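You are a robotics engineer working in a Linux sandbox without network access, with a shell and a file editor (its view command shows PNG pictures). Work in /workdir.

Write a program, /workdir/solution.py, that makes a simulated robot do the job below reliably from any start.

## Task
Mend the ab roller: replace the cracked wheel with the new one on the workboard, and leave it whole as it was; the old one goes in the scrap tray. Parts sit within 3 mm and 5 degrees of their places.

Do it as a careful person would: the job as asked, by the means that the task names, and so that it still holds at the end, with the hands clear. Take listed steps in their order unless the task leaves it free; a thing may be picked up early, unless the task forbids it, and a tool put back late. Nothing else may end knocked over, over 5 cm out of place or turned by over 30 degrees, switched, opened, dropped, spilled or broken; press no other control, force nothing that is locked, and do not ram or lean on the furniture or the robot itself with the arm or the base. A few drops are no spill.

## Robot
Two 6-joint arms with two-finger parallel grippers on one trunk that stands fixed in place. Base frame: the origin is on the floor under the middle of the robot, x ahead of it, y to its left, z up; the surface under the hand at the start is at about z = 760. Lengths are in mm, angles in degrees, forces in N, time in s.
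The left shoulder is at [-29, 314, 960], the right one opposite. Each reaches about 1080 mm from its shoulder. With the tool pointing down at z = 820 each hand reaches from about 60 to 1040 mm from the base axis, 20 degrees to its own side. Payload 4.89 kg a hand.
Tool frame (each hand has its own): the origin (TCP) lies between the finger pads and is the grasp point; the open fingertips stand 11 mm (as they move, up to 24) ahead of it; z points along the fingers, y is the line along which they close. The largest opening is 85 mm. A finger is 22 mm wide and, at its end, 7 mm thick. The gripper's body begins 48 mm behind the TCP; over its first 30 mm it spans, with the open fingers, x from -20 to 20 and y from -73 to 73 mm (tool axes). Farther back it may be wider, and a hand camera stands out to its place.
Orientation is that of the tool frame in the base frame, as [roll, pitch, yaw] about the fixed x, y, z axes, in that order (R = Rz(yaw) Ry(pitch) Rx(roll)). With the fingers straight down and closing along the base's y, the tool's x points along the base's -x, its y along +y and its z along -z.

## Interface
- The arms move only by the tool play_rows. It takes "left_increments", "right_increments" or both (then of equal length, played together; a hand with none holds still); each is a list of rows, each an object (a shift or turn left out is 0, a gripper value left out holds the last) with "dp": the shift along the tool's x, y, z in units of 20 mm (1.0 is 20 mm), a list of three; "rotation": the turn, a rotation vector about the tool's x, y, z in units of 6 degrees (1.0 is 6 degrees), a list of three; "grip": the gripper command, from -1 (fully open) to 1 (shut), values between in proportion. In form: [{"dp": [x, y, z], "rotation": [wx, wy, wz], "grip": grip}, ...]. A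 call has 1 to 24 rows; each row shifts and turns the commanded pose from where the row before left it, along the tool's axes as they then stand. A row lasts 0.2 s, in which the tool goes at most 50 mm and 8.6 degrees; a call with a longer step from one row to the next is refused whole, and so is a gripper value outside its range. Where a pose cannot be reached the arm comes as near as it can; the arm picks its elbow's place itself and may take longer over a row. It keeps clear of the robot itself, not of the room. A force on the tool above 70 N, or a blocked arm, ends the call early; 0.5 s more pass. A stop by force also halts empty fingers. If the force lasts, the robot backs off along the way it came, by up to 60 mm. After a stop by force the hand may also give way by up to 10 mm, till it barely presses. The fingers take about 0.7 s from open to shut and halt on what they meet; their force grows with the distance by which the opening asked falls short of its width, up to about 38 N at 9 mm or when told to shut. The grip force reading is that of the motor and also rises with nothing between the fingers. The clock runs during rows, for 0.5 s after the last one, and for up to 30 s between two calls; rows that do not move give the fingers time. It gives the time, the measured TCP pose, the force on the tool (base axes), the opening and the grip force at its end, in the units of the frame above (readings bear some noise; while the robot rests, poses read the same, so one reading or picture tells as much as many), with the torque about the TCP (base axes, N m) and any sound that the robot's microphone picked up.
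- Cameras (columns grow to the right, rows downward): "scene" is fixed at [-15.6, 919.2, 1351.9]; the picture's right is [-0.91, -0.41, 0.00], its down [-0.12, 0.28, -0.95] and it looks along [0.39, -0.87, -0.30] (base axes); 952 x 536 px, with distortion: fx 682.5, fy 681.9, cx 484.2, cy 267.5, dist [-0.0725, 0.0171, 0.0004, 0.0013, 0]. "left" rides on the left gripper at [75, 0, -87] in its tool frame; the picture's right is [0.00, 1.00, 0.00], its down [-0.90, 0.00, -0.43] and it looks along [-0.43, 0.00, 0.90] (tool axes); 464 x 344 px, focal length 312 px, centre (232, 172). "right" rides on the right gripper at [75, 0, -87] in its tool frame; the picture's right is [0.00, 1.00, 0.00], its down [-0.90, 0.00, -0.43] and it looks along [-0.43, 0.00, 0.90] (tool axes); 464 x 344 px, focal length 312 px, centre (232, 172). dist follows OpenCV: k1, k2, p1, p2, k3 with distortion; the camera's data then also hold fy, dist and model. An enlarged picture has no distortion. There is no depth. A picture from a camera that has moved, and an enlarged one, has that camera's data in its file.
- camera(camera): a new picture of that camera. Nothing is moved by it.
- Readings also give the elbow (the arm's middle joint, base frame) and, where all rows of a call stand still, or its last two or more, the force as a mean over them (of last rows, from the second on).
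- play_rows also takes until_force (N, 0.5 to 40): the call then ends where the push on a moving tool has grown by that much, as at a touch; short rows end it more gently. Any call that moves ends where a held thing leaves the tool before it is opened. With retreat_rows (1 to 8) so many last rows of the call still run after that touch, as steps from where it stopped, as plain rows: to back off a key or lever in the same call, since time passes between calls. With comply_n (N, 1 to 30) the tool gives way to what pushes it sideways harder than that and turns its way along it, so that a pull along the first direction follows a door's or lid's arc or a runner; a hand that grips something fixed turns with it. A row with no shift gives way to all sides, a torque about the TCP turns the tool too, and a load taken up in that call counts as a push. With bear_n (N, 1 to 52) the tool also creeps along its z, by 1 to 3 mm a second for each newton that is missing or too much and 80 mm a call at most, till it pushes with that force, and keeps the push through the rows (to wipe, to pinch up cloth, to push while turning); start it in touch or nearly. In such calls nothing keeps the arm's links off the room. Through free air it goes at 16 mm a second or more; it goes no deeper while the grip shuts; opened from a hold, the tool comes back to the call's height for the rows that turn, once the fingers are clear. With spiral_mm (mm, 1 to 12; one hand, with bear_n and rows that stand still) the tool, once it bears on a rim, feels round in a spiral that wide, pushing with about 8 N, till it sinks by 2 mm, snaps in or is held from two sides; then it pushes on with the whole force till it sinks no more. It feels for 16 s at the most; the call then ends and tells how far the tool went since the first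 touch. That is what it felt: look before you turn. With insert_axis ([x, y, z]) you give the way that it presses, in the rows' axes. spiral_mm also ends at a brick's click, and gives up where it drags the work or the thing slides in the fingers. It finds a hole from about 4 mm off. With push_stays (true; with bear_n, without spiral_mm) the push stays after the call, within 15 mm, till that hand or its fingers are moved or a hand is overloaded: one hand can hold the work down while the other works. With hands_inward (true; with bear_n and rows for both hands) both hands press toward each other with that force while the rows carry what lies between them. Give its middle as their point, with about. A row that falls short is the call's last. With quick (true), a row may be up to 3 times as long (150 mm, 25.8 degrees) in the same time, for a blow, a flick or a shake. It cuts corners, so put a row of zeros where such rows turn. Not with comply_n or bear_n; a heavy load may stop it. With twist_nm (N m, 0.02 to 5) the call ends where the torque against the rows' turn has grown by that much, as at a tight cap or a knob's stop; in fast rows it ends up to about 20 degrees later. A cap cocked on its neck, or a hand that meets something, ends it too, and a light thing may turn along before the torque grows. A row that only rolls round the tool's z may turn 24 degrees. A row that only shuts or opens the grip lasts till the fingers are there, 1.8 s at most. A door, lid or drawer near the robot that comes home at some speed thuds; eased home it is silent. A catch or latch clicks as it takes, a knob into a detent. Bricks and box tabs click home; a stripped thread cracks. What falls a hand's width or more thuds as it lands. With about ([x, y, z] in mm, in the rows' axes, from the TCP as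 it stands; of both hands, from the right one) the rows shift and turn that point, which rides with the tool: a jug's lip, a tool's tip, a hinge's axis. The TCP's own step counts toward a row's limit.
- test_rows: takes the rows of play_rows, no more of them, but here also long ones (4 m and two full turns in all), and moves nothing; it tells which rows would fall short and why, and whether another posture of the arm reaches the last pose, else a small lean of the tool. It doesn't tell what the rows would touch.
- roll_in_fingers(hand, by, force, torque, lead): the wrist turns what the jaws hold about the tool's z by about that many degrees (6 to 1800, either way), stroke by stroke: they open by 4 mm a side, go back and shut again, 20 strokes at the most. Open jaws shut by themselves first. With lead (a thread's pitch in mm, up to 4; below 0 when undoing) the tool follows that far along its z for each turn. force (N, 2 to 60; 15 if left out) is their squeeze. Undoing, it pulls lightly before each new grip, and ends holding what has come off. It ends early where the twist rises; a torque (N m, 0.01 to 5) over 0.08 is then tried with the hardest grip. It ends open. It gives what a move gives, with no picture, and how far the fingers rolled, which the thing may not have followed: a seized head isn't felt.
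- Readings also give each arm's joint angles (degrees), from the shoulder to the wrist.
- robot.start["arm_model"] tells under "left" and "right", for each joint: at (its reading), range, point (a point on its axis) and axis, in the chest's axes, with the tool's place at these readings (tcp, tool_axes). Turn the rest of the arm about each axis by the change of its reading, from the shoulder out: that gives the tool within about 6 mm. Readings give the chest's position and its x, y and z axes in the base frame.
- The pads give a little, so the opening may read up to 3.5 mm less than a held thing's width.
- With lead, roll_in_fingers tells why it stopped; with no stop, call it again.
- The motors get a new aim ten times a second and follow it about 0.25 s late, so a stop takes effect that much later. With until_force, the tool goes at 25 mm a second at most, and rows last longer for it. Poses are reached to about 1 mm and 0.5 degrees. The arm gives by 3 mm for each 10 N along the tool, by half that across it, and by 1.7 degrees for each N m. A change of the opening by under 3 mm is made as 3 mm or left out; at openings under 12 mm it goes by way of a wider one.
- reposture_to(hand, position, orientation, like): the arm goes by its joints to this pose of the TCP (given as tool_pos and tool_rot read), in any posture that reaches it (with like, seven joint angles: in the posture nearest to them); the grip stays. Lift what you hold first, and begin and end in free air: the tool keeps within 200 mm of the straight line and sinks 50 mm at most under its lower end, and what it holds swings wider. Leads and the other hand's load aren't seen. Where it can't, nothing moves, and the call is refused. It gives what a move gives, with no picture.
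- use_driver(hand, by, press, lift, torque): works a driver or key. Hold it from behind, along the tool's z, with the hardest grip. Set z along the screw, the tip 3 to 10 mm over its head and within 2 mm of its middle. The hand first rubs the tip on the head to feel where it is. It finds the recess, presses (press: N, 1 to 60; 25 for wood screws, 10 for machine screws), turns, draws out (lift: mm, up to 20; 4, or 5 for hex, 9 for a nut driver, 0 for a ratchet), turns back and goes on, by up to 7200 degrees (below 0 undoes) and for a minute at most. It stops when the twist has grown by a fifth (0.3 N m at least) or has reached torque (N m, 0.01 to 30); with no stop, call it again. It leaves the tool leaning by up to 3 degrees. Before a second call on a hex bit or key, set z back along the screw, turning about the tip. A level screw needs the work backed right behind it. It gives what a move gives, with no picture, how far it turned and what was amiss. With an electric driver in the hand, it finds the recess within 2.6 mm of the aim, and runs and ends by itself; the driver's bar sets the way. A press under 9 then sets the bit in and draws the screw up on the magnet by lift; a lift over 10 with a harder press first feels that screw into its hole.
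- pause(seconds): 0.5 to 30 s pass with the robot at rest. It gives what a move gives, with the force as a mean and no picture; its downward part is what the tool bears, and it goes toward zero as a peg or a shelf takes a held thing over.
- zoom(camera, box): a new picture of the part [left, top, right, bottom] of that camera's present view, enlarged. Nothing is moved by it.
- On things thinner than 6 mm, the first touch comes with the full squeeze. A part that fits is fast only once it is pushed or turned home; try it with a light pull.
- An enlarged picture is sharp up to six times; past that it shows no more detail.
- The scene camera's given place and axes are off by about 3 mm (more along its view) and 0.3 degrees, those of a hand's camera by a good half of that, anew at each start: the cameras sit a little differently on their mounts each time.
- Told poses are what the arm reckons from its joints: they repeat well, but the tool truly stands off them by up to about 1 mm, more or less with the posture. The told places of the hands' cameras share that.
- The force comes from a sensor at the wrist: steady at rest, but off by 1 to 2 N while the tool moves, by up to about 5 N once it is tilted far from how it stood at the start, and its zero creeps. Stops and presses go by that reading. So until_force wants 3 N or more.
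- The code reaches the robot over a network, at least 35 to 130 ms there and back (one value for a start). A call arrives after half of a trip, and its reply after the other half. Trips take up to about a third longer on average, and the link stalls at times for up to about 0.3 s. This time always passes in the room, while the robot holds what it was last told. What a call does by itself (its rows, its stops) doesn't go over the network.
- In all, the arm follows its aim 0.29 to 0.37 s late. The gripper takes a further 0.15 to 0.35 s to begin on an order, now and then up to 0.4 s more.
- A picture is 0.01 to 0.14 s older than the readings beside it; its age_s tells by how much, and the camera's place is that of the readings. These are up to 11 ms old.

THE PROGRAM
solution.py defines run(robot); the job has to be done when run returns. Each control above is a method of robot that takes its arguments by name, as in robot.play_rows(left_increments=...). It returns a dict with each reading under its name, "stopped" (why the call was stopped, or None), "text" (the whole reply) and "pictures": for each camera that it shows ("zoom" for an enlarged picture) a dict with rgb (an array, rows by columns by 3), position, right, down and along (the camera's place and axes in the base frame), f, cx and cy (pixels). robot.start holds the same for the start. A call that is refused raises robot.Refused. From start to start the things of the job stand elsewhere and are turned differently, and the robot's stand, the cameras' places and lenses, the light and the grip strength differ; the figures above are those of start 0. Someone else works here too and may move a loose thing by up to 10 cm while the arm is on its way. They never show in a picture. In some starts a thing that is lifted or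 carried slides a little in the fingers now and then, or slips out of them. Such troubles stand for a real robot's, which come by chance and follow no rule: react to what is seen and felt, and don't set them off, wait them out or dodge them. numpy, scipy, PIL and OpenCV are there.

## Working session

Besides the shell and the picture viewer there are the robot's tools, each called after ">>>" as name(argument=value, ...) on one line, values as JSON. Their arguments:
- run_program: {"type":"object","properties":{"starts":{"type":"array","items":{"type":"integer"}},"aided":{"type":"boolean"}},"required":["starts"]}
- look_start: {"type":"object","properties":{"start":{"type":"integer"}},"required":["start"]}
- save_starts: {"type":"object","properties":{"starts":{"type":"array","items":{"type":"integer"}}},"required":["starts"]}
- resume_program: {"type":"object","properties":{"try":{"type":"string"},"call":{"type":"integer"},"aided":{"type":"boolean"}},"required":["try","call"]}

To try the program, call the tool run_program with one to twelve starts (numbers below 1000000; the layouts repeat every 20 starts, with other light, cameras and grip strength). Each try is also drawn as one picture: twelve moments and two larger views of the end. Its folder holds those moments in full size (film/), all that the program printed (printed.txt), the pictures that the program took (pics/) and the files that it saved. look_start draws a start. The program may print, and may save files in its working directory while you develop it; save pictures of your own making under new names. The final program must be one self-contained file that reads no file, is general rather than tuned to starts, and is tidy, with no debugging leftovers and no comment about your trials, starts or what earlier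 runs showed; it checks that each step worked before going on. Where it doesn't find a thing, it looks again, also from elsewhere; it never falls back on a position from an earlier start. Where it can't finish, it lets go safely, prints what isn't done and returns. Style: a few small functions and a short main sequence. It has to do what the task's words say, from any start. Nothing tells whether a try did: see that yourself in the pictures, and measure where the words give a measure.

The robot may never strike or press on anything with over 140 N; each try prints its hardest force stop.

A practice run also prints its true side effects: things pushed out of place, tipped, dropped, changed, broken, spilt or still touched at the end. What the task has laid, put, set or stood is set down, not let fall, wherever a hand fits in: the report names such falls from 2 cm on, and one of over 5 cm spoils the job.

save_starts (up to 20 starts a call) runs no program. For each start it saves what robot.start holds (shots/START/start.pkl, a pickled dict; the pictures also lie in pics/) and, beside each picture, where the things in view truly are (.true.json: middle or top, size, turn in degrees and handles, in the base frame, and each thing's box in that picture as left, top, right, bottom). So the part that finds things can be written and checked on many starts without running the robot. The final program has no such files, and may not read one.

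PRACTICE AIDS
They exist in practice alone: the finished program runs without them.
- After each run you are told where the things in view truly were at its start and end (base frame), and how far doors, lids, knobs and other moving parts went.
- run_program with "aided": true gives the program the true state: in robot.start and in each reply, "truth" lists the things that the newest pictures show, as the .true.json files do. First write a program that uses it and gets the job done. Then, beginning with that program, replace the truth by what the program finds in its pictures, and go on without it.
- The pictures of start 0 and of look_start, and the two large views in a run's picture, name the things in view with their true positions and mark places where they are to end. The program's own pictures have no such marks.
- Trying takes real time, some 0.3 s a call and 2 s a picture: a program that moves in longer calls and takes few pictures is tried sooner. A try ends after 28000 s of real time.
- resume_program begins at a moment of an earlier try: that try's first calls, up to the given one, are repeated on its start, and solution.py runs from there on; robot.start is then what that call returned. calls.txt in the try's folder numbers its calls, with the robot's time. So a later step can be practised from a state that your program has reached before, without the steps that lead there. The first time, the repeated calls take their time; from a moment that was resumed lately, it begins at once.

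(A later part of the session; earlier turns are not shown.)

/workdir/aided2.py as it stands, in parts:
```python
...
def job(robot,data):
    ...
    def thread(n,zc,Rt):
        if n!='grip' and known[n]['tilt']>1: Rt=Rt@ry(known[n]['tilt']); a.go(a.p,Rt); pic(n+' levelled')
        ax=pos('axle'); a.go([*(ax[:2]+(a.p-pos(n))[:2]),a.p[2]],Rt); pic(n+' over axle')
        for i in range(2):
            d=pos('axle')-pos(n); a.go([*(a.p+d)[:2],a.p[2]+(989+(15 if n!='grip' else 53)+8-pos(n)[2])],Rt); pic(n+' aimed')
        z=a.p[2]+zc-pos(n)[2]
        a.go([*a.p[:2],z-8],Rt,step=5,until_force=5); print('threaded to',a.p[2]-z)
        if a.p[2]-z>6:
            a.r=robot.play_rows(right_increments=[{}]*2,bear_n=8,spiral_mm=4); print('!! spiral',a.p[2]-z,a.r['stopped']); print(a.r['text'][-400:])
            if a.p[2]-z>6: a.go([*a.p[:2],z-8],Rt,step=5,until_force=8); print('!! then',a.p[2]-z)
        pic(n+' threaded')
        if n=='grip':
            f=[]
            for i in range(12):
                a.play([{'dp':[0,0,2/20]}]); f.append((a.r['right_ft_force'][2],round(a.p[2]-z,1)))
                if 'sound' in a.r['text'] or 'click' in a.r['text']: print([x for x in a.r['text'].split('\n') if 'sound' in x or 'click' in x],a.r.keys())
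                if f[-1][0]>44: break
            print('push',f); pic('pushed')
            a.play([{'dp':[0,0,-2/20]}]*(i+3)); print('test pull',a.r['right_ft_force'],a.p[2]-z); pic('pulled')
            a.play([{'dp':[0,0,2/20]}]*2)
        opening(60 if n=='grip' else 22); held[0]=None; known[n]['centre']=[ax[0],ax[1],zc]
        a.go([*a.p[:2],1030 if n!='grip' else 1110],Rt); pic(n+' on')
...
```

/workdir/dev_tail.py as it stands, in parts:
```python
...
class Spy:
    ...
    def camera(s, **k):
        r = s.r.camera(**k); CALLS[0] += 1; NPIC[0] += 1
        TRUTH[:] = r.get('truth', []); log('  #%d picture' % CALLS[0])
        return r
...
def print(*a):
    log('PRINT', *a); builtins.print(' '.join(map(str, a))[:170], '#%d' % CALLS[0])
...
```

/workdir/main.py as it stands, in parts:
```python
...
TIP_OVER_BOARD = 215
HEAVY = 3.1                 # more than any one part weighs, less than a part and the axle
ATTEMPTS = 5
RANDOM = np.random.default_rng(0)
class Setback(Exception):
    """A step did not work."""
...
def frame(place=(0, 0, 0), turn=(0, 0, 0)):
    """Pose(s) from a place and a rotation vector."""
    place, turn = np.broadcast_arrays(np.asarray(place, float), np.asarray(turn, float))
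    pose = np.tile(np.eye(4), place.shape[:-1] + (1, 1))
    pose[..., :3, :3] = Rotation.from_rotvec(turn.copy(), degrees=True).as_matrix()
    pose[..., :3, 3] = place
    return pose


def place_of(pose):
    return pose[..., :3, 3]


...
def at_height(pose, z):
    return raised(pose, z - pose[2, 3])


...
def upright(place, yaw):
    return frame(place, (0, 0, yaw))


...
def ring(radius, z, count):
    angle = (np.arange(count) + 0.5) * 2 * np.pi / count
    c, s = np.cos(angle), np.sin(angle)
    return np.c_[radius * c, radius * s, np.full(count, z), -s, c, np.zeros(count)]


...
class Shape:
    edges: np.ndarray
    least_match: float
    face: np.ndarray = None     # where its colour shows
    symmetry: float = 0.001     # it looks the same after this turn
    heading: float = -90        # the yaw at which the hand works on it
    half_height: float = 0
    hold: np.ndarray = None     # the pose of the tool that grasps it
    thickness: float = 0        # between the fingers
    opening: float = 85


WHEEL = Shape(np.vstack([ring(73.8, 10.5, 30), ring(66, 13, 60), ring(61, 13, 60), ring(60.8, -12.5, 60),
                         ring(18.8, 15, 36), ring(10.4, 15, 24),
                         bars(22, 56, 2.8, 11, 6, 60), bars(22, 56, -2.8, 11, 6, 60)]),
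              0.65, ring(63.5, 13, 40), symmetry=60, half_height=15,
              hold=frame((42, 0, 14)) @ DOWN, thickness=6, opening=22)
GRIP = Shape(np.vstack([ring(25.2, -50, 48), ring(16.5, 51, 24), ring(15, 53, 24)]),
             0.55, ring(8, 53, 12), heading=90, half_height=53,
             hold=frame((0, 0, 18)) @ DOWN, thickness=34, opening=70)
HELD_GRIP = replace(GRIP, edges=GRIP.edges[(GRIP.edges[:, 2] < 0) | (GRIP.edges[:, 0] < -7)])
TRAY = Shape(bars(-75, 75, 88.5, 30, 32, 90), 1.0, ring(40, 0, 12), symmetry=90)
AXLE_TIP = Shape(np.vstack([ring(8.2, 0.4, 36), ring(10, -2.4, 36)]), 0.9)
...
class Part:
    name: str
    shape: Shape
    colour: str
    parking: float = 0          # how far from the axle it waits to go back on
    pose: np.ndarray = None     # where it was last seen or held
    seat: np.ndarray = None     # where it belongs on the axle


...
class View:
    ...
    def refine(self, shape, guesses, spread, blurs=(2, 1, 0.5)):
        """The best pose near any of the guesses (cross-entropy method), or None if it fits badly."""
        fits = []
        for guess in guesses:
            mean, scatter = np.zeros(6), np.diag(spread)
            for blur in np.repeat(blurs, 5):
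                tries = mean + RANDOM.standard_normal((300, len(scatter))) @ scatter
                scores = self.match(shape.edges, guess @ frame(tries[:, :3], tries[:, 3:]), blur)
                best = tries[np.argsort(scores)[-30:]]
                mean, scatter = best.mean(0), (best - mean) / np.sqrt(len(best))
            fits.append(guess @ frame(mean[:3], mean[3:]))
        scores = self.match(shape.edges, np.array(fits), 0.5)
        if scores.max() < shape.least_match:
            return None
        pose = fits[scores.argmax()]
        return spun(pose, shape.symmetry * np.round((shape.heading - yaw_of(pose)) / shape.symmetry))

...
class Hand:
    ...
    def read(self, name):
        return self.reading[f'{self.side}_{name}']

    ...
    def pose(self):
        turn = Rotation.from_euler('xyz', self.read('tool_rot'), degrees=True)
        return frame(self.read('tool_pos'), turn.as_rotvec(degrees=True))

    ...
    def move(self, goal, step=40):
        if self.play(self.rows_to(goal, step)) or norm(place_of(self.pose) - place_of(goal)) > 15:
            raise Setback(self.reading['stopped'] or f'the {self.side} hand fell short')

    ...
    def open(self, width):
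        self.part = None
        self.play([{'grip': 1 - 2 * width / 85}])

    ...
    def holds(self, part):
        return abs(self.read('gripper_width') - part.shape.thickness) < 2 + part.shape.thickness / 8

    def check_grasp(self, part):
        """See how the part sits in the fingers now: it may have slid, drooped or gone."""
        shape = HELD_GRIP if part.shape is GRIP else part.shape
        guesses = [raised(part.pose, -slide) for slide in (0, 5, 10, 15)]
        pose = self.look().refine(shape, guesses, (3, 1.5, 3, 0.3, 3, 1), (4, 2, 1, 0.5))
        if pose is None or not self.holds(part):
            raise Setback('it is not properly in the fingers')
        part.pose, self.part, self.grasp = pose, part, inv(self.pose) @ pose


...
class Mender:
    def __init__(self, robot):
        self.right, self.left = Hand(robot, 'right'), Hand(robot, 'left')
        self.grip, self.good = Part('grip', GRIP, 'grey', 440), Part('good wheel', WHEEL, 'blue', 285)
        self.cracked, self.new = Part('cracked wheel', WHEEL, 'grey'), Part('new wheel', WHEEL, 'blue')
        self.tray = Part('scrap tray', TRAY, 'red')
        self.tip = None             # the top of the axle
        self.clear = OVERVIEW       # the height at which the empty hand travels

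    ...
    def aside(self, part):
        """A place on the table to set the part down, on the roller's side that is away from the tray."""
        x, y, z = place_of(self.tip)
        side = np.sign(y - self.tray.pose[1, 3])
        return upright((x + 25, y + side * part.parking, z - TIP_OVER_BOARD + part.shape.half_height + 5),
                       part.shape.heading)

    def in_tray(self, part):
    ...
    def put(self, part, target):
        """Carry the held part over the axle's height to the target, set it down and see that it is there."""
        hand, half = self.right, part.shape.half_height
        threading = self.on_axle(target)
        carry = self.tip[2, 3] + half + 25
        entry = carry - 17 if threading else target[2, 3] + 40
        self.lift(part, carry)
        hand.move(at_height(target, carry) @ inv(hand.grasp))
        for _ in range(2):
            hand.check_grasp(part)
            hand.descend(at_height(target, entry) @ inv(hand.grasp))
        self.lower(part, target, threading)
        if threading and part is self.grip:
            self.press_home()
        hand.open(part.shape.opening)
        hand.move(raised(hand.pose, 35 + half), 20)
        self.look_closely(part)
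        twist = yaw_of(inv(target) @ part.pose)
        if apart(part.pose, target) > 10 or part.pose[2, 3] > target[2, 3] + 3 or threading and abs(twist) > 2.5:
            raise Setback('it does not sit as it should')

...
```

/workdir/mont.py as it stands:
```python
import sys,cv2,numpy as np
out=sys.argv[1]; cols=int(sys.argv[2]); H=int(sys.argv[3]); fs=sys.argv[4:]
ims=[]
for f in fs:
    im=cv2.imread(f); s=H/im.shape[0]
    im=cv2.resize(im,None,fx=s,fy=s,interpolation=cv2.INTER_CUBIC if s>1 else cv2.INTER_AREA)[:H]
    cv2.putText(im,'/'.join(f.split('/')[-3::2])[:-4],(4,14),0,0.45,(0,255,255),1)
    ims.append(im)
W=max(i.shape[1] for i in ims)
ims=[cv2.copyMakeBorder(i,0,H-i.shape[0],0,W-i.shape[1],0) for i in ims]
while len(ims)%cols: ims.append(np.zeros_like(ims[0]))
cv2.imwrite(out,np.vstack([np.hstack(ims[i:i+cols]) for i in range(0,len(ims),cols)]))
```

```bash
cd /workdir && sed -n '/^put grip/,/#90 /p' runs/016_start32/log.txt | cut -c1-175 | head -110
```

```text
put grip
  #27 r n2   -> t51 [615.2, -203.7, 1061.6] [-180.0, -0.2, -90.0] F[-0.4, -0.1, -1.3] w38.1 
  #28 r n3   -> t52 [615.2, -203.7, 1061.6] [-180.0, -0.2, -90.0] F[-0.2, -0.1, -1.2] w38.1 
    load 0.9
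  #29 r n2   -> t53 [615.1, -203.9, 1080.8] [-180.0, -0.2, -90.0] F[-0.2, -0.5, -0.8] w38.1 
  #30 r n3   -> t54 [615.1, -203.9, 1080.8] [-180.0, -0.2, -90.0] F[0.1, -0.5, -0.9] w38.1 
    load 0.6
  #31 r n12   -> t58 [639.8, -643.3, 1081.6] [-179.6, -0.8, -90.0] F[-0.3, -0.1, -1.2] w38.1 
  #32 picture
    refine [ 640.  -642.1 1063.3] y90.0 t2.3 s0.74 err [-0.   2.9 -3.7] truth y-90.0 t1
  #33 r n4   -> t59 [640.1, -644.9, 937.3] [-179.5, 1.3, -90.0] F[-0.1, -0.1, -1.3] w38.1 
  #34 r n11  {'until_force': 8} -> t62 [639.8, -645.7, 886.3] [-179.5, 1.3, -90.0] F[-0.1, 0.0, -1.0] w38.1 
  #35 picture
    refine [ 639.7 -645.8  868.3] y90.0 t1.8 s1.12 err [-0.3  1.2 -2.7] truth y-90.0 t2
  #36 r n1  {'until_force': 8} -> t63 [639.6, -643.1, 887.2] [-179.8, -0.1, -90.0] F[-0.5, -0.1, -0.9] w37.4 
lower grip
  #37 r n15  {'until_force': 5} -> t67 [639.9, -643.3, 827.9] [-179.8, -0.2, -90.0] F[-0.3, -0.4, 0.9] w37.4 stopped in row 15 (right hand): the force on the tool changed by a
  #38 picture
    refine [ 639.8 -642.6  809.7] y90.0 t0.7 s1.18 err [-0.2  2.4 -3.3] truth y-90.0 t0
  #39 r n1 -0.6470588235294117  -> t69 [639.9, -643.2, 827.9] [-179.8, -0.2, -90.0] F[-0.3, -0.1, -0.4] w70.0 
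  #40 r n5   -> t70 [639.7, -643.1, 915.7] [-179.7, -0.2, -90.0] F[0.0, 0.0, -0.6] w70.0 
  #41 r n1  {'until_force': 8} -> t71 [640.5, -644.0, 916.0] [179.8, 0.8, -90.0] F[-0.3, 0.0, -0.5] w70.0 
  #42 picture
    refine [ 639.6 -642.4  809.5] y90.0 t0.9 s1.07 err [-0.4  2.6 -3.5] truth y-90.0 t0
take good wheel
  #43 r n1 0.48235294117647054  -> t73 [640.5, -644.0, 915.9] [179.8, 0.8, -90.0] F[-0.2, -0.1, -0.8] w22.4 
  #44 r n5   -> t75 [640.5, -643.8, 1100.6] [179.9, 0.8, -90.0] F[-0.8, -0.2, -1.1] w22.4 
  #45 r n23   -> t80 [614.8, -178.7, 1100.1] [180.0, 0.3, 90.0] F[-0.2, -0.1, -0.8] w22.4 
  #46 picture
    search good wheel [ 614.5 -204.5  925. ] y-90.5 t0.3 s1.29 err [ 0.5  0.5 -4. ] truth y-90.0 t0 1.5s
  #47 r n2   -> t83 [614.1, -246.5, 1100.7] [-179.9, -0.4, 89.3] F[-0.2, 0.1, -0.3] w22.4 
  #48 r n2   -> t84 [613.7, -247.0, 1038.7] [179.9, 0.1, 89.7] F[0.4, 0.0, -0.1] w22.4 
  #49 r n10  {'until_force': 8} -> t87 [614.0, -245.6, 988.3] [180.0, 0.1, 89.2] F[-0.1, 0.0, -0.3] w22.4 
  #50 r n3   -> t88 [614.0, -245.6, 988.3] [180.0, 0.1, 89.2] F[-0.3, -0.1, -0.4] w22.4 
  #51 r n1  {'until_force': 8} -> t89 [614.1, -247.2, 989.3] [-180.0, 0.1, 89.7] F[-0.4, -0.1, -0.7] w22.4 
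  #52 picture
    refine [ 614.4 -204.8  925.2] y-90.6 t0.2 s1.15 err [ 0.4  0.2 -3.8] truth y-90.0 t0
  #53 r n11  {'until_force': 8} -> t92 [614.0, -246.4, 938.5] [-180.0, 0.1, 89.2] F[-0.5, 0.0, -0.3] w22.4 
  #54 r n1 1.0  -> t94 [614.0, -246.4, 938.5] [-179.9, 0.1, 89.2] F[-0.7, 0.0, -0.1] w5.9 
  #55 picture
    refine [ 614.5 -204.8  925.2] y-90.8 t0.4 s0.93 err [-0.5  0.2 -3.8] truth y-91.0 t0
put good wheel
  #56 r n2   -> t96 [614.1, -246.6, 964.0] [-179.8, 0.0, 89.2] F[-0.1, -0.2, -2.5] w5.9 
  #57 r n3   -> t97 [614.0, -246.6, 963.8] [-179.7, 0.0, 89.2] F[-0.3, -0.3, -2.4] w5.9 
    load 2.0
  #58 r n2   -> t98 [614.1, -246.7, 988.6] [-180.0, -0.1, 89.2] F[-0.5, -0.2, -2.0] w5.9 
  #59 r n3   -> t99 [614.0, -246.6, 988.4] [-180.0, -0.1, 89.2] F[-0.3, -0.2, -2.0] w5.9 
    load 1.6
  #60 r n2   -> t100 [613.7, -246.8, 1013.2] [-180.0, -0.1, 89.2] F[-0.2, -0.1, -2.0] w5.9 
  #61 r n3   -> t102 [613.7, -246.8, 1013.7] [-180.0, -0.1, 89.2] F[-0.3, 0.1, -2.0] w5.9 
    load 1.6
  #62 r n2   -> t103 [614.7, -246.2, 1038.7] [-179.7, 0.4, 89.2] F[-0.1, 0.1, -1.9] w5.9 
  #63 r n3   -> t104 [614.6, -246.1, 1039.1] [-179.7, 0.4, 89.2] F[0.0, 0.1, -2.0] w5.9 
    load 1.6
  #64 r n8   -> t107 [640.0, -530.2, 1038.2] [-179.9, -0.5, 90.1] F[-0.4, 0.2, -0.5] w0.0 stopped in row 8 (right hand): the held thing left the tool; the commanded pose is no
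      ['heard: thud']
PRINT Setback with the good wheel: it slipped out of the fingers
let_go good wheel
  #65 r n1 0.48235294117647054  -> t108 [640.2, -530.2, 1038.0] [180.0, -0.5, 90.1] F[-0.5, 0.1, -0.6] w22.0 
  #66 r n4   -> t110 [640.0, -530.0, 1100.6] [180.0, -0.4, 90.1] F[-0.2, -0.1, -0.9] w22.0 
take good wheel
  #67 r n1 0.48235294117647054  -> t111 [639.8, -529.9, 1100.7] [180.0, -0.5, 90.1] F[-0.1, 0.1, -0.6] w22.0 
  #68 r n2   -> t112 [639.8, -464.1, 1100.3] [-180.0, 0.3, 90.1] F[-0.4, -0.3, -0.4] w22.0 
  #69 picture
    search good wheel [ 638.9 -609.2  825.5] y-91.4 t6.3 s0.70 err [-0.1  3.8 -3.5] truth y88.0 t123 1.7s
  #70 r n5   -> t115 [636.8, -644.5, 1100.2] [178.9, 5.8, 88.6] F[0.1, -0.1, -0.3] w22.0 
  #71 r n4   -> t117 [636.6, -643.7, 943.8] [178.9, 6.1, 88.5] F[-0.1, 0.1, -0.5] w22.0 
  #72 r n11  {'until_force': 8} -> t119 [637.0, -643.9, 922.5] [178.9, 6.1, 88.5] F[-0.7, 0.4, 1.0] w22.0 stopped in row 8 (right hand): the force on the tool changed by as mu
PRINT Setback with the good wheel: stopped in row 8 (right hand): the force on the tool changed by as much as was asked; the commanded pose now lies on the row's line, as far 
let_go good wheel
  #73 r n1 0.48235294117647054  -> t120 [636.9, -643.9, 922.5] [178.9, 6.1, 88.5] F[-0.4, 0.0, 0.1] w22.0 
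  #74 r n9   -> t122 [637.4, -643.0, 1100.3] [178.8, 6.1, 88.5] F[-0.1, 0.0, -0.5] w22.0 
take good wheel
  #75 r n1 0.48235294117647054  -> t123 [637.3, -642.9, 1100.3] [178.8, 6.1, 88.5] F[0.2, -0.1, -0.6] w22.0 
  #76 r n2   -> t124 [639.4, -583.9, 1101.1] [-179.7, 0.3, 89.9] F[-0.5, -0.3, -0.9] w22.0 
  #77 picture
    search good wheel [ 638.3 -613.9  824.1] y-90.9 t56.5 s1.21 err [-0.7 -0.9 -4.9] truth y88.0 t123 2.1s
  #78 r n8   -> t129 [638.1, -584.0, 1100.2] [179.6, 56.5, 88.9] F[-0.2, 1.3, -2.5] w22.0 
  #79 r n4   -> t131 [638.8, -583.5, 944.3] [179.7, 56.5, 88.9] F[0.1, 1.7, -2.2] w22.0 
  #80 r n10  {'until_force': 8} -> t134 [638.6, -583.6, 895.4] [179.8, 56.4, 89.0] F[-0.3, 1.5, -2.1] w22.0 
  #81 r n3   -> t135 [638.5, -583.6, 895.3] [179.8, 56.4, 89.0] F[-0.5, 1.8, -2.1] w22.0 
  #82 r n1  {'until_force': 8} -> t136 [639.2, -584.1, 894.2] [-179.6, 56.8, 89.5] F[-0.2, 2.0, -2.2] w22.0 
  #83 picture
    refine [ 639.2 -617.2  827.5] y-91.7 t56.7 s1.27 err [ 0.2 -4.2 -1.5] truth y88.0 t123
  #84 r n1  {'until_force': 8} -> t137 [639.8, -586.7, 897.7] [179.8, 56.4, 88.0] F[-0.7, 2.0, -2.4] w22.0 
  #85 picture
    refine [ 639.3 -617.3  827.8] y-91.8 t56.6 s1.26 err [ 0.3 -4.3 -1.2] truth y88.0 t123
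  #86 r n11  {'until_force': 8} -> t140 [637.7, -628.4, 871.2] [-179.5, 56.8, 88.6] F[-0.1, 1.9, -2.4] w22.0 
  #87 r n1 1.0  -> t142 [638.5, -628.9, 871.1] [-179.5, 56.8, 88.6] F[-0.3, 2.3, -2.0] w5.9 
  #88 picture
    refine [ 639.2 -618.4  827.6] y-91.7 t57.1 s1.07 err [ 0.2 -3.4 -1.4] truth y88.0 t123
put good wheel
  #89 r n14   -> t146 [638.2, -629.2, 1068.2] [-179.4, 56.8, 88.6] F[-0.4, 1.9, -3.8] w5.9 
  #90 r n8   -> t148 [638.7, -531.3, 1040.4] [-180.0, -0.3, 90.3] F[0.0, -0.2, -1.9] w5.9 
```

```bash
cd /workdir && sed -n '/#180 /,/#252 /p' runs/016_start32/log.txt | cut -c1-175 | grep -v "picture"; for s in 33 34; do grep "load" runs/016_start$s/log.txt | tr -d '\n' | sed 's/load//g; s/  */ /g'; echo; done
```

```text
  #180 r n3   -> t284 [640.1, -531.4, 832.8] [179.9, 0.1, 89.7] F[-0.7, -0.6, -0.1] w22.0 
    refine [ 640.  -488.5  771.1] y-90.1 t0.2 s1.36 
  #182 r n10  {'until_force': 8} -> t287 [639.2, -530.7, 785.0] [179.9, 0.1, 89.7] F[-0.7, -0.3, -0.1] w22.0 
  #183 r n1 1.0  -> t288 [639.2, -530.7, 785.0] [179.9, 0.1, 90.1] F[0.0, -0.3, -0.2] w5.9 
    refine [ 639.8 -488.4  771.3] y-90.1 t0.3 s1.12 err [ 0.8 -0.4 -3.7] truth y90.0 t180
put good wheel
  #185 r n17   -> t291 [639.7, -530.5, 898.8] [179.9, 0.1, 90.2] F[-0.4, -0.2, -0.5] w0.0 stopped in row 8 (right hand): the held thing left the tool; the commanded pose is no
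PRINT Setback with the good wheel: it slipped out of the fingers
let_go good wheel
  #186 r n1 0.48235294117647054  -> t292 [639.6, -530.5, 899.2] [179.9, 0.1, 90.2] F[-0.5, 0.1, -0.5] w22.0 
  #187 r n11   -> t295 [638.9, -530.1, 1100.2] [179.9, 0.1, 90.2] F[-0.3, -0.1, -0.2] w22.0 
on_seat good wheel
  #188 r n8   -> t298 [614.4, -246.6, 1100.6] [179.9, 0.3, 90.1] F[-0.9, -0.4, -0.1] w22.0 
  #189 r n1   -> t299 [614.5, -246.6, 1072.5] [-179.7, -0.2, 89.7] F[-0.5, -0.2, -0.1] w22.0 
  #190 r n10  {'until_force': 8} -> t301 [614.7, -247.6, 1022.4] [179.9, 0.1, 90.2] F[-0.4, -0.5, -0.4] w22.0 
    refine [ 614.5 -205.2  985.6] y-90.0 t0.0 s1.42 err [  0.5  -0.2 102.6] truth y-90.0 t0
take good wheel
  #192 r n1 0.48235294117647054  -> t302 [614.7, -247.7, 1022.6] [179.9, 0.1, 90.2] F[-0.5, -0.4, 0.0] w22.0 
  #193 r n2   -> t304 [614.5, -247.5, 1100.1] [179.8, 0.1, 90.2] F[-0.5, -0.2, -0.3] w22.0 
  #194 r n6   -> t306 [639.5, -463.4, 1100.6] [179.8, -0.2, 90.2] F[-0.7, -0.5, -0.1] w22.0 
    search good wheel [ 640.  -503.8  770.5] y-90.4 t0.5 s1.31 err [ 0.  -0.8 -4.5] truth y90.0 t180 1.5s
  #196 r n3   -> t308 [639.7, -545.7, 1100.5] [-179.8, 0.1, 89.3] F[-0.6, -0.1, -0.1] w22.0 
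  #197 r n6   -> t310 [640.5, -545.8, 884.3] [-179.9, 0.0, 89.3] F[-0.6, -0.3, 0.1] w22.0 
  #198 r n10  {'until_force': 8} -> t313 [638.8, -545.8, 834.7] [-179.9, 0.0, 89.8] F[-0.8, -0.4, -0.1] w22.0 
  #199 r n3   -> t314 [638.7, -545.8, 834.7] [-179.9, 0.0, 89.8] F[-0.7, -0.8, 0.1] w22.0 
  #200 r n1  {'until_force': 8} -> t315 [640.2, -545.5, 833.6] [-179.9, 0.0, 89.8] F[-0.5, -0.1, 0.2] w22.0 
    refine [ 640.5 -503.6  771.1] y-90.1 t0.2 s1.36 err [ 0.5 -0.6 -3.9] truth y90.0 t180
  #202 r n10  {'until_force': 8} -> t318 [640.4, -545.8, 786.1] [179.7, 0.0, 89.8] F[-0.7, -0.5, 0.1] w22.0 
  #203 r n1 1.0  -> t320 [640.3, -545.8, 786.1] [179.8, 0.0, 89.9] F[-1.2, -0.8, 0.1] w5.9 
    refine [ 640.8 -503.6  771.1] y-90.1 t0.2 s1.11 err [ 0.8  0.4 -3.9] truth y90.0 t180
put good wheel
  #205 r n17   -> t322 [640.2, -545.5, 884.3] [179.7, 0.0, 89.8] F[-0.7, -0.5, -0.3] w0.0 stopped in row 7 (right hand): the held thing left the tool; the commanded pose is no
PRINT Setback with the good wheel: it slipped out of the fingers
let_go good wheel
  #206 r n1 0.48235294117647054  -> t324 [640.2, -545.5, 884.8] [179.7, 0.0, 89.8] F[-0.8, -0.5, -0.5] w22.0 
  #207 r n11   -> t327 [639.9, -545.1, 1100.3] [179.7, 0.0, 89.8] F[-0.2, -0.3, -0.2] w22.0 
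on_seat good wheel
  #208 r n8   -> t329 [614.7, -247.7, 1100.1] [-179.9, 0.1, 89.8] F[-0.4, -0.1, -0.3] w22.0 
  #209 r n1   -> t330 [614.5, -247.3, 1072.9] [-180.0, 0.0, 90.3] F[-0.3, -0.8, -0.4] w22.0 
  #210 r n11  {'until_force': 8} -> t333 [614.3, -247.4, 1022.1] [-179.9, 0.0, 89.8] F[-0.5, -0.5, 0.2] w22.0 
    refine [ 614.4 -205.1  985.6] y-90.0 t0.0 s1.37 
take good wheel
  #212 r n1 0.48235294117647054  -> t334 [614.3, -247.4, 1022.2] [-179.9, 0.0, 89.8] F[-0.5, -0.2, 0.3] w22.0 
  #213 r n2   -> t335 [614.3, -247.3, 1100.5] [180.0, -0.1, 89.8] F[-0.8, -0.3, -0.6] w22.0 
  #214 r n6   -> t337 [640.6, -478.6, 1100.7] [-179.9, -0.2, 89.8] F[-0.5, -0.4, -0.2] w22.0 
    search good wheel [ 640.8 -512.5  769.5] y-90.3 t1.1 s1.34  1.8s
  #216 r n2   -> t340 [640.8, -553.9, 1100.6] [179.7, 0.2, 89.8] F[-1.1, 0.0, -0.3] w22.0 
  #217 r n6   -> t342 [640.3, -555.3, 883.4] [180.0, 0.0, 89.8] F[-0.9, -0.5, -0.1] w22.0 
  #218 r n10  {'until_force': 8} -> t345 [640.3, -554.4, 833.7] [180.0, 0.0, 89.8] F[-0.7, -0.6, 0.0] w22.0 
  #219 r n3   -> t346 [640.3, -554.5, 833.8] [180.0, 0.0, 89.8] F[-0.8, -0.3, 0.1] w22.0 
    refine [ 641.  -511.7  771.1] y-90.5 t0.1 s1.34 
  #221 r n10  {'until_force': 8} -> t349 [640.2, -553.5, 784.4] [-179.9, 0.0, 89.3] F[-0.4, -0.3, -0.3] w22.0 
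  #222 r n1 1.0  -> t351 [640.2, -553.5, 784.3] [-180.0, 0.0, 89.3] F[-0.4, -0.1, -0.2] w5.9 
    refine [ 641.  -511.8  771.2] y-90.8 t0.3 s1.15 err [-0.   0.2 -3.8] truth y89.0 t180
put good wheel
  #224 r n17   -> t356 [640.7, -553.4, 1039.5] [-180.0, 0.1, 89.3] F[-0.5, -0.4, -1.6] w5.9 
  #225 r n8   -> t358 [613.1, -246.1, 1038.8] [-179.9, -0.5, 90.3] F[-0.6, -0.6, -1.6] w5.9 
    refine [ 613.3 -204.4 1026.1] y-89.9 t0.3 s1.03 err [ 0.3 -0.4 -3.9] truth y90.0 t179
  #227 r n4  {'until_force': 8} -> t360 [613.9, -247.4, 1021.8] [179.7, -0.1, 90.3] F[-0.7, -0.7, -1.4] w5.9 
    refine [ 614.  -205.4 1008.4] y-89.9 t0.4 s1.01 err [-0.  -0.4 -3.6] truth y90.0 t180
lower good wheel
  #229 r n23  {'until_force': 5} -> t365 [614.5, -246.8, 938.2] [179.8, -0.2, 90.3] F[-1.0, -0.4, 0.9] w5.9 stopped in row 19 (right hand): the force on the tool changed by as
    refine [ 614.5 -205.2  925. ] y-89.9 t0.2 s0.86 err [ 0.5 -0.2 -4. ] truth y90.0 t180
  #231 r n1 0.48235294117647054  -> t367 [614.4, -246.8, 938.2] [179.8, -0.2, 90.3] F[-0.8, -0.3, 0.4] w22.0 
  #232 r n3   -> t368 [614.6, -246.9, 988.5] [179.7, -0.2, 90.3] F[-0.8, -0.1, -0.4] w22.0 
    refine [ 614.7 -205.2  925.1] y-89.8 t0.3 s1.13 err [ 0.7 -0.2 -3.9] truth y90.0 t180
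on_seat grip
  #234 r n3   -> t370 [614.9, -246.8, 1101.2] [179.7, -0.2, 90.3] F[-0.7, -0.3, -0.3] w22.0 
  #235 r n23   -> t375 [615.0, -205.3, 1100.4] [179.7, -0.1, -90.3] F[-0.5, -0.3, 0.0] w22.0 
  #236 r n8  {'until_force': 8} -> t377 [613.8, -204.9, 1064.8] [-179.9, 0.3, -89.9] F[-0.5, -0.5, -0.1] w22.0 
    refine [ 614.4 -203.9  985.6] y-90.0 t0.0 s1.43 err [  0.4   1.1 102.6] truth y-90.0 t0
take grip
  #238 r n1 -0.6470588235294117  -> t379 [614.0, -205.2, 1064.3] [180.0, 0.3, -89.9] F[-0.7, -0.2, 0.0] w70.0 
  #239 r n1   -> t380 [614.1, -205.2, 1101.0] [-179.9, 0.3, -89.9] F[-0.9, -0.3, -0.4] w70.0 
  #240 r n12   -> t383 [638.9, -667.1, 1102.5] [-179.9, 0.0, -89.9] F[-0.8, -0.3, -0.5] w70.0 
    search grip [ 642.  -635.4  799.2] y90.0 t4.2 s0.59 err [  2.    8.6 -13.8] truth y-89.0 t0 0.8s
  #242 r n1   -> t385 [636.2, -641.1, 1100.4] [-177.2, 2.8, -90.1] F[-0.5, -0.8, -0.2] w70.0 
  #243 r n4   -> t387 [637.2, -641.6, 955.0] [-176.9, 2.7, -90.1] F[0.0, -0.8, 0.3] w70.0 
  #244 r n11  {'until_force': 8} -> t390 [636.9, -640.4, 905.0] [-176.7, 3.1, -90.1] F[-0.1, -0.6, 0.4] w70.0 
  #245 r n3   -> t391 [636.9, -640.3, 904.9] [-176.7, 3.1, -90.1] F[-0.2, -0.7, 0.4] w70.0 
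    refine [ 641.8 -636.9  806. ] y90.0 t4.4 s0.90 err [ 1.8  7.1 -7. ] truth y-89.0 t0
  #247 r n17  {'until_force': 8} -> t395 [640.5, -637.5, 823.8] [-178.0, 3.8, -89.9] F[-0.3, -0.5, 0.3] w70.0 
  #248 r n1 1.0  -> t397 [640.6, -637.5, 823.8] [-178.0, 3.8, -89.9] F[-0.6, -0.2, 0.3] w41.3 
    refine [ 640.2 -642.1  809.8] y90.0 t0.8 s1.30 err [ 0.2  1.9 -3.2] truth y-89.0 t0
PRINT Setback with the grip: it is not properly in the fingers
let_go grip
  #250 r n1 -0.6470588235294117  -> t399 [640.6, -637.5, 823.9] [-178.0, 3.8, -89.9] F[-0.6, -0.2, 0.2] w70.3 
  #251 r n14   -> t403 [640.8, -638.5, 1100.5] [-178.0, 3.8, -89.9] F[-0.4, -0.1, -0.1] w70.3 
on_seat grip
  #252 r n11   -> t406 [615.3, -203.8, 1100.9] [179.9, 0.0, -90.2] F[-0.6, -0.3, -0.2] w70.3 
 0.9 0.7 1.7 1.5 1.9 1.7 2.0 2.4 2.0 2.1 2.4 5.8
 1.7 0.8 3.2 2.3 2.1 2.0 2.5 1.8 2.2 2.4 1.9 2.1 6.4
```

```bash
cd /workdir && cat > picof.py <<'EOF'
import sys,glob,re
# picof.py run call... -> files of the pictures taken at those calls
run=sys.argv[1]
calls=[int(l.split()[0]) for l in open('runs/%s/calls.txt'%run) if 'camera' in l]
pics=sorted(f for f in glob.glob('runs/%s/pics/*_right.png'%run) if '/000_' not in f)
print(' '.join(pics[calls.index(int(c))] for c in sys.argv[2:]))
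EOF
python3 mont.py /tmp/m1.png 3 400 $(python3 picof.py 016_start32 32 42 69 77 241 246)
```

```text
(no output)
```

View /tmp/m1.png

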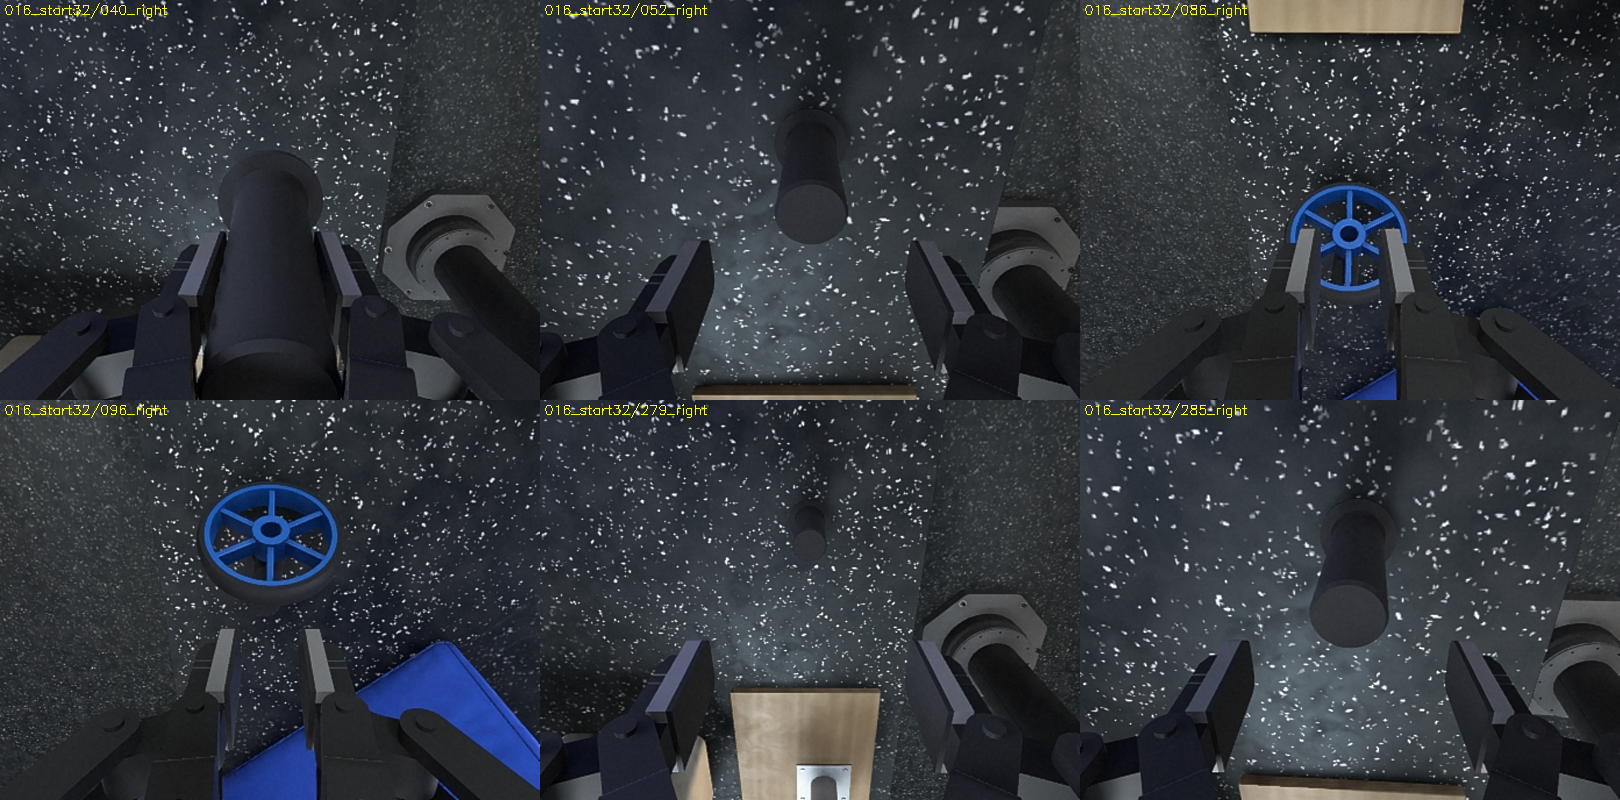

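```bash
cd /workdir && python3 - <<'EOF'
s=open('main.py').read()
def rep(a,b):
    global s
    assert s.count(a)==1,(a,s.count(a))
    s=s.replace(a,b)
rep("ATTEMPTS = 5","ATTEMPTS = 7")
rep("""    symmetry: float = 0.001     # it looks the same after this turn
""","""    symmetry: float = 0.001     # it looks the same after this turn
    tilts: bool = True          # false if it can only stand upright
""")
rep("0.55, ring(8, 53, 12), heading=90, half_height=53,","0.55, ring(8, 53, 12), tilts=False, heading=90, half_height=53,")
rep("(GRIP.edges[:, 0] < -7)])","(GRIP.edges[:, 0] < -7)], tilts=True)")
rep("ring(40, 0, 12), symmetry=90)","ring(40, 0, 12), symmetry=90, tilts=False)")
rep("    parking: float = 0          # how far from the axle it waits to go back on\n","    parking: tuple = None       # how far ahead of and beside the axle it waits to go back on\n")
rep("mean, scatter = np.zeros(6), np.diag(spread)","mean, scatter = np.zeros(6), np.diag(spread) * (1, 1, 1, shape.tilts, shape.tilts, 1)")
rep("return abs(self.read('gripper_width') - part.shape.thickness) < 2 + part.shape.thickness / 8","return 0.5 < self.read('gripper_width') / part.shape.thickness < 1.4")
rep("Part('grip', GRIP, 'grey', 440), Part('good wheel', WHEEL, 'blue', 285)","Part('grip', GRIP, 'grey', (105, 155)), Part('good wheel', WHEEL, 'blue', (0, 290))")
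rep('''"""A place on the table to set the part down, on the roller's side that is away from the tray."""
        x, y, z = place_of(self.tip)
        side = np.sign(y - self.tray.pose[1, 3])
        return upright((x + 25, y + side * part.parking, z - TIP_OVER_BOARD + part.shape.half_height + 5),
                       part.shape.heading)
''','''"""A place to set the part down, on the roller's side that is away from the tray."""
        (ahead, beside), side = part.parking, np.sign(self.tip[1, 3] - self.tray.pose[1, 3])
        offset = (ahead, side * beside, part.shape.half_height + 5 - TIP_OVER_BOARD)
        return upright(place_of(self.tip) + offset, part.shape.heading)
''')
rep("hand.move(at_height(target, carry) @ inv(hand.grasp))","hand.move(at_height(target, carry) @ inv(hand.grasp), 20)")
rep("""            raise Setback('it is not properly in the fingers')
        part.pose, self.part""","""            raise Setback('it is not properly in the fingers')
        part.pose, self.part""")
open('main.py','w').write(s)
EOF
cat > dev_drop.py <<'EOF'

# ---- injected drops ----
_play = Spy.play_rows
PLAN = {}
_put = Mender.put
def put(s, part, target):
    PLAN['n'] = PLAN.get('n', -1) + 1; PLAN['part'] = part
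    return _put(s, part, target)
Mender.put = put
def play_rows(s, **k):
    if 'rng' not in PLAN:
        PLAN['rng'] = g = np.random.default_rng(int(s.start['pictures']['scene']['rgb'].astype(np.int64).sum()) + SALT)
        PLAN['at'] = set(DROPS(g))
    rows, g = k.get('right_increments', []), PLAN['rng']
    if PLAN.get('n') in PLAN['at'] and len(k) == 1 and len(rows) > 5 and norm(rows[0].get('dp', [0, 0])[:2]) > 0.5:
        PLAN['at'].discard(PLAN['n'])
        j = int(g.integers(1, len(rows) - 1)); tilt = g.uniform(0, 1)
        builtins.print('DROP %s row %d/%d tilt %.2f' % (PLAN['part'].name, j, len(rows), tilt))
        rows = [dict(r) for r in rows[:j + 2]]
        rows[-3]['grip'] = 1 - 2 * PLAN['part'].shape.opening / 85
        for r in rows[-3:]: r['rotation'] = [0, -1.4 * tilt, 0]
        _play(s, right_increments=rows)
        r = dict(_play(s, right_increments=[{'rotation': [0, 1.4 * tilt, 0]}] * 3 + [{'grip': 1}])); r['stopped'] = 'injected'
        t = s.r.camera(camera='scene').get('truth', []); CALLS[0] += 1
        builtins.print('   ', [(x['name'][:8], [int(c) for c in x['centre']], x.get('tilt')) for x in t if 'wheel' in x['name'] or 'grip' in x['name']])
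        return r
    return _play(s, **k)
Spy.play_rows = play_rows
EOF
(cat main.py dev_tail.py dev_drop.py; echo "SALT=0
def DROPS(g): return [g.choice([1,2]), g.choice([4,5])]") > solution.py && python3 -c "import solution"; rm -f log.txt
```

```text
(no output)
```

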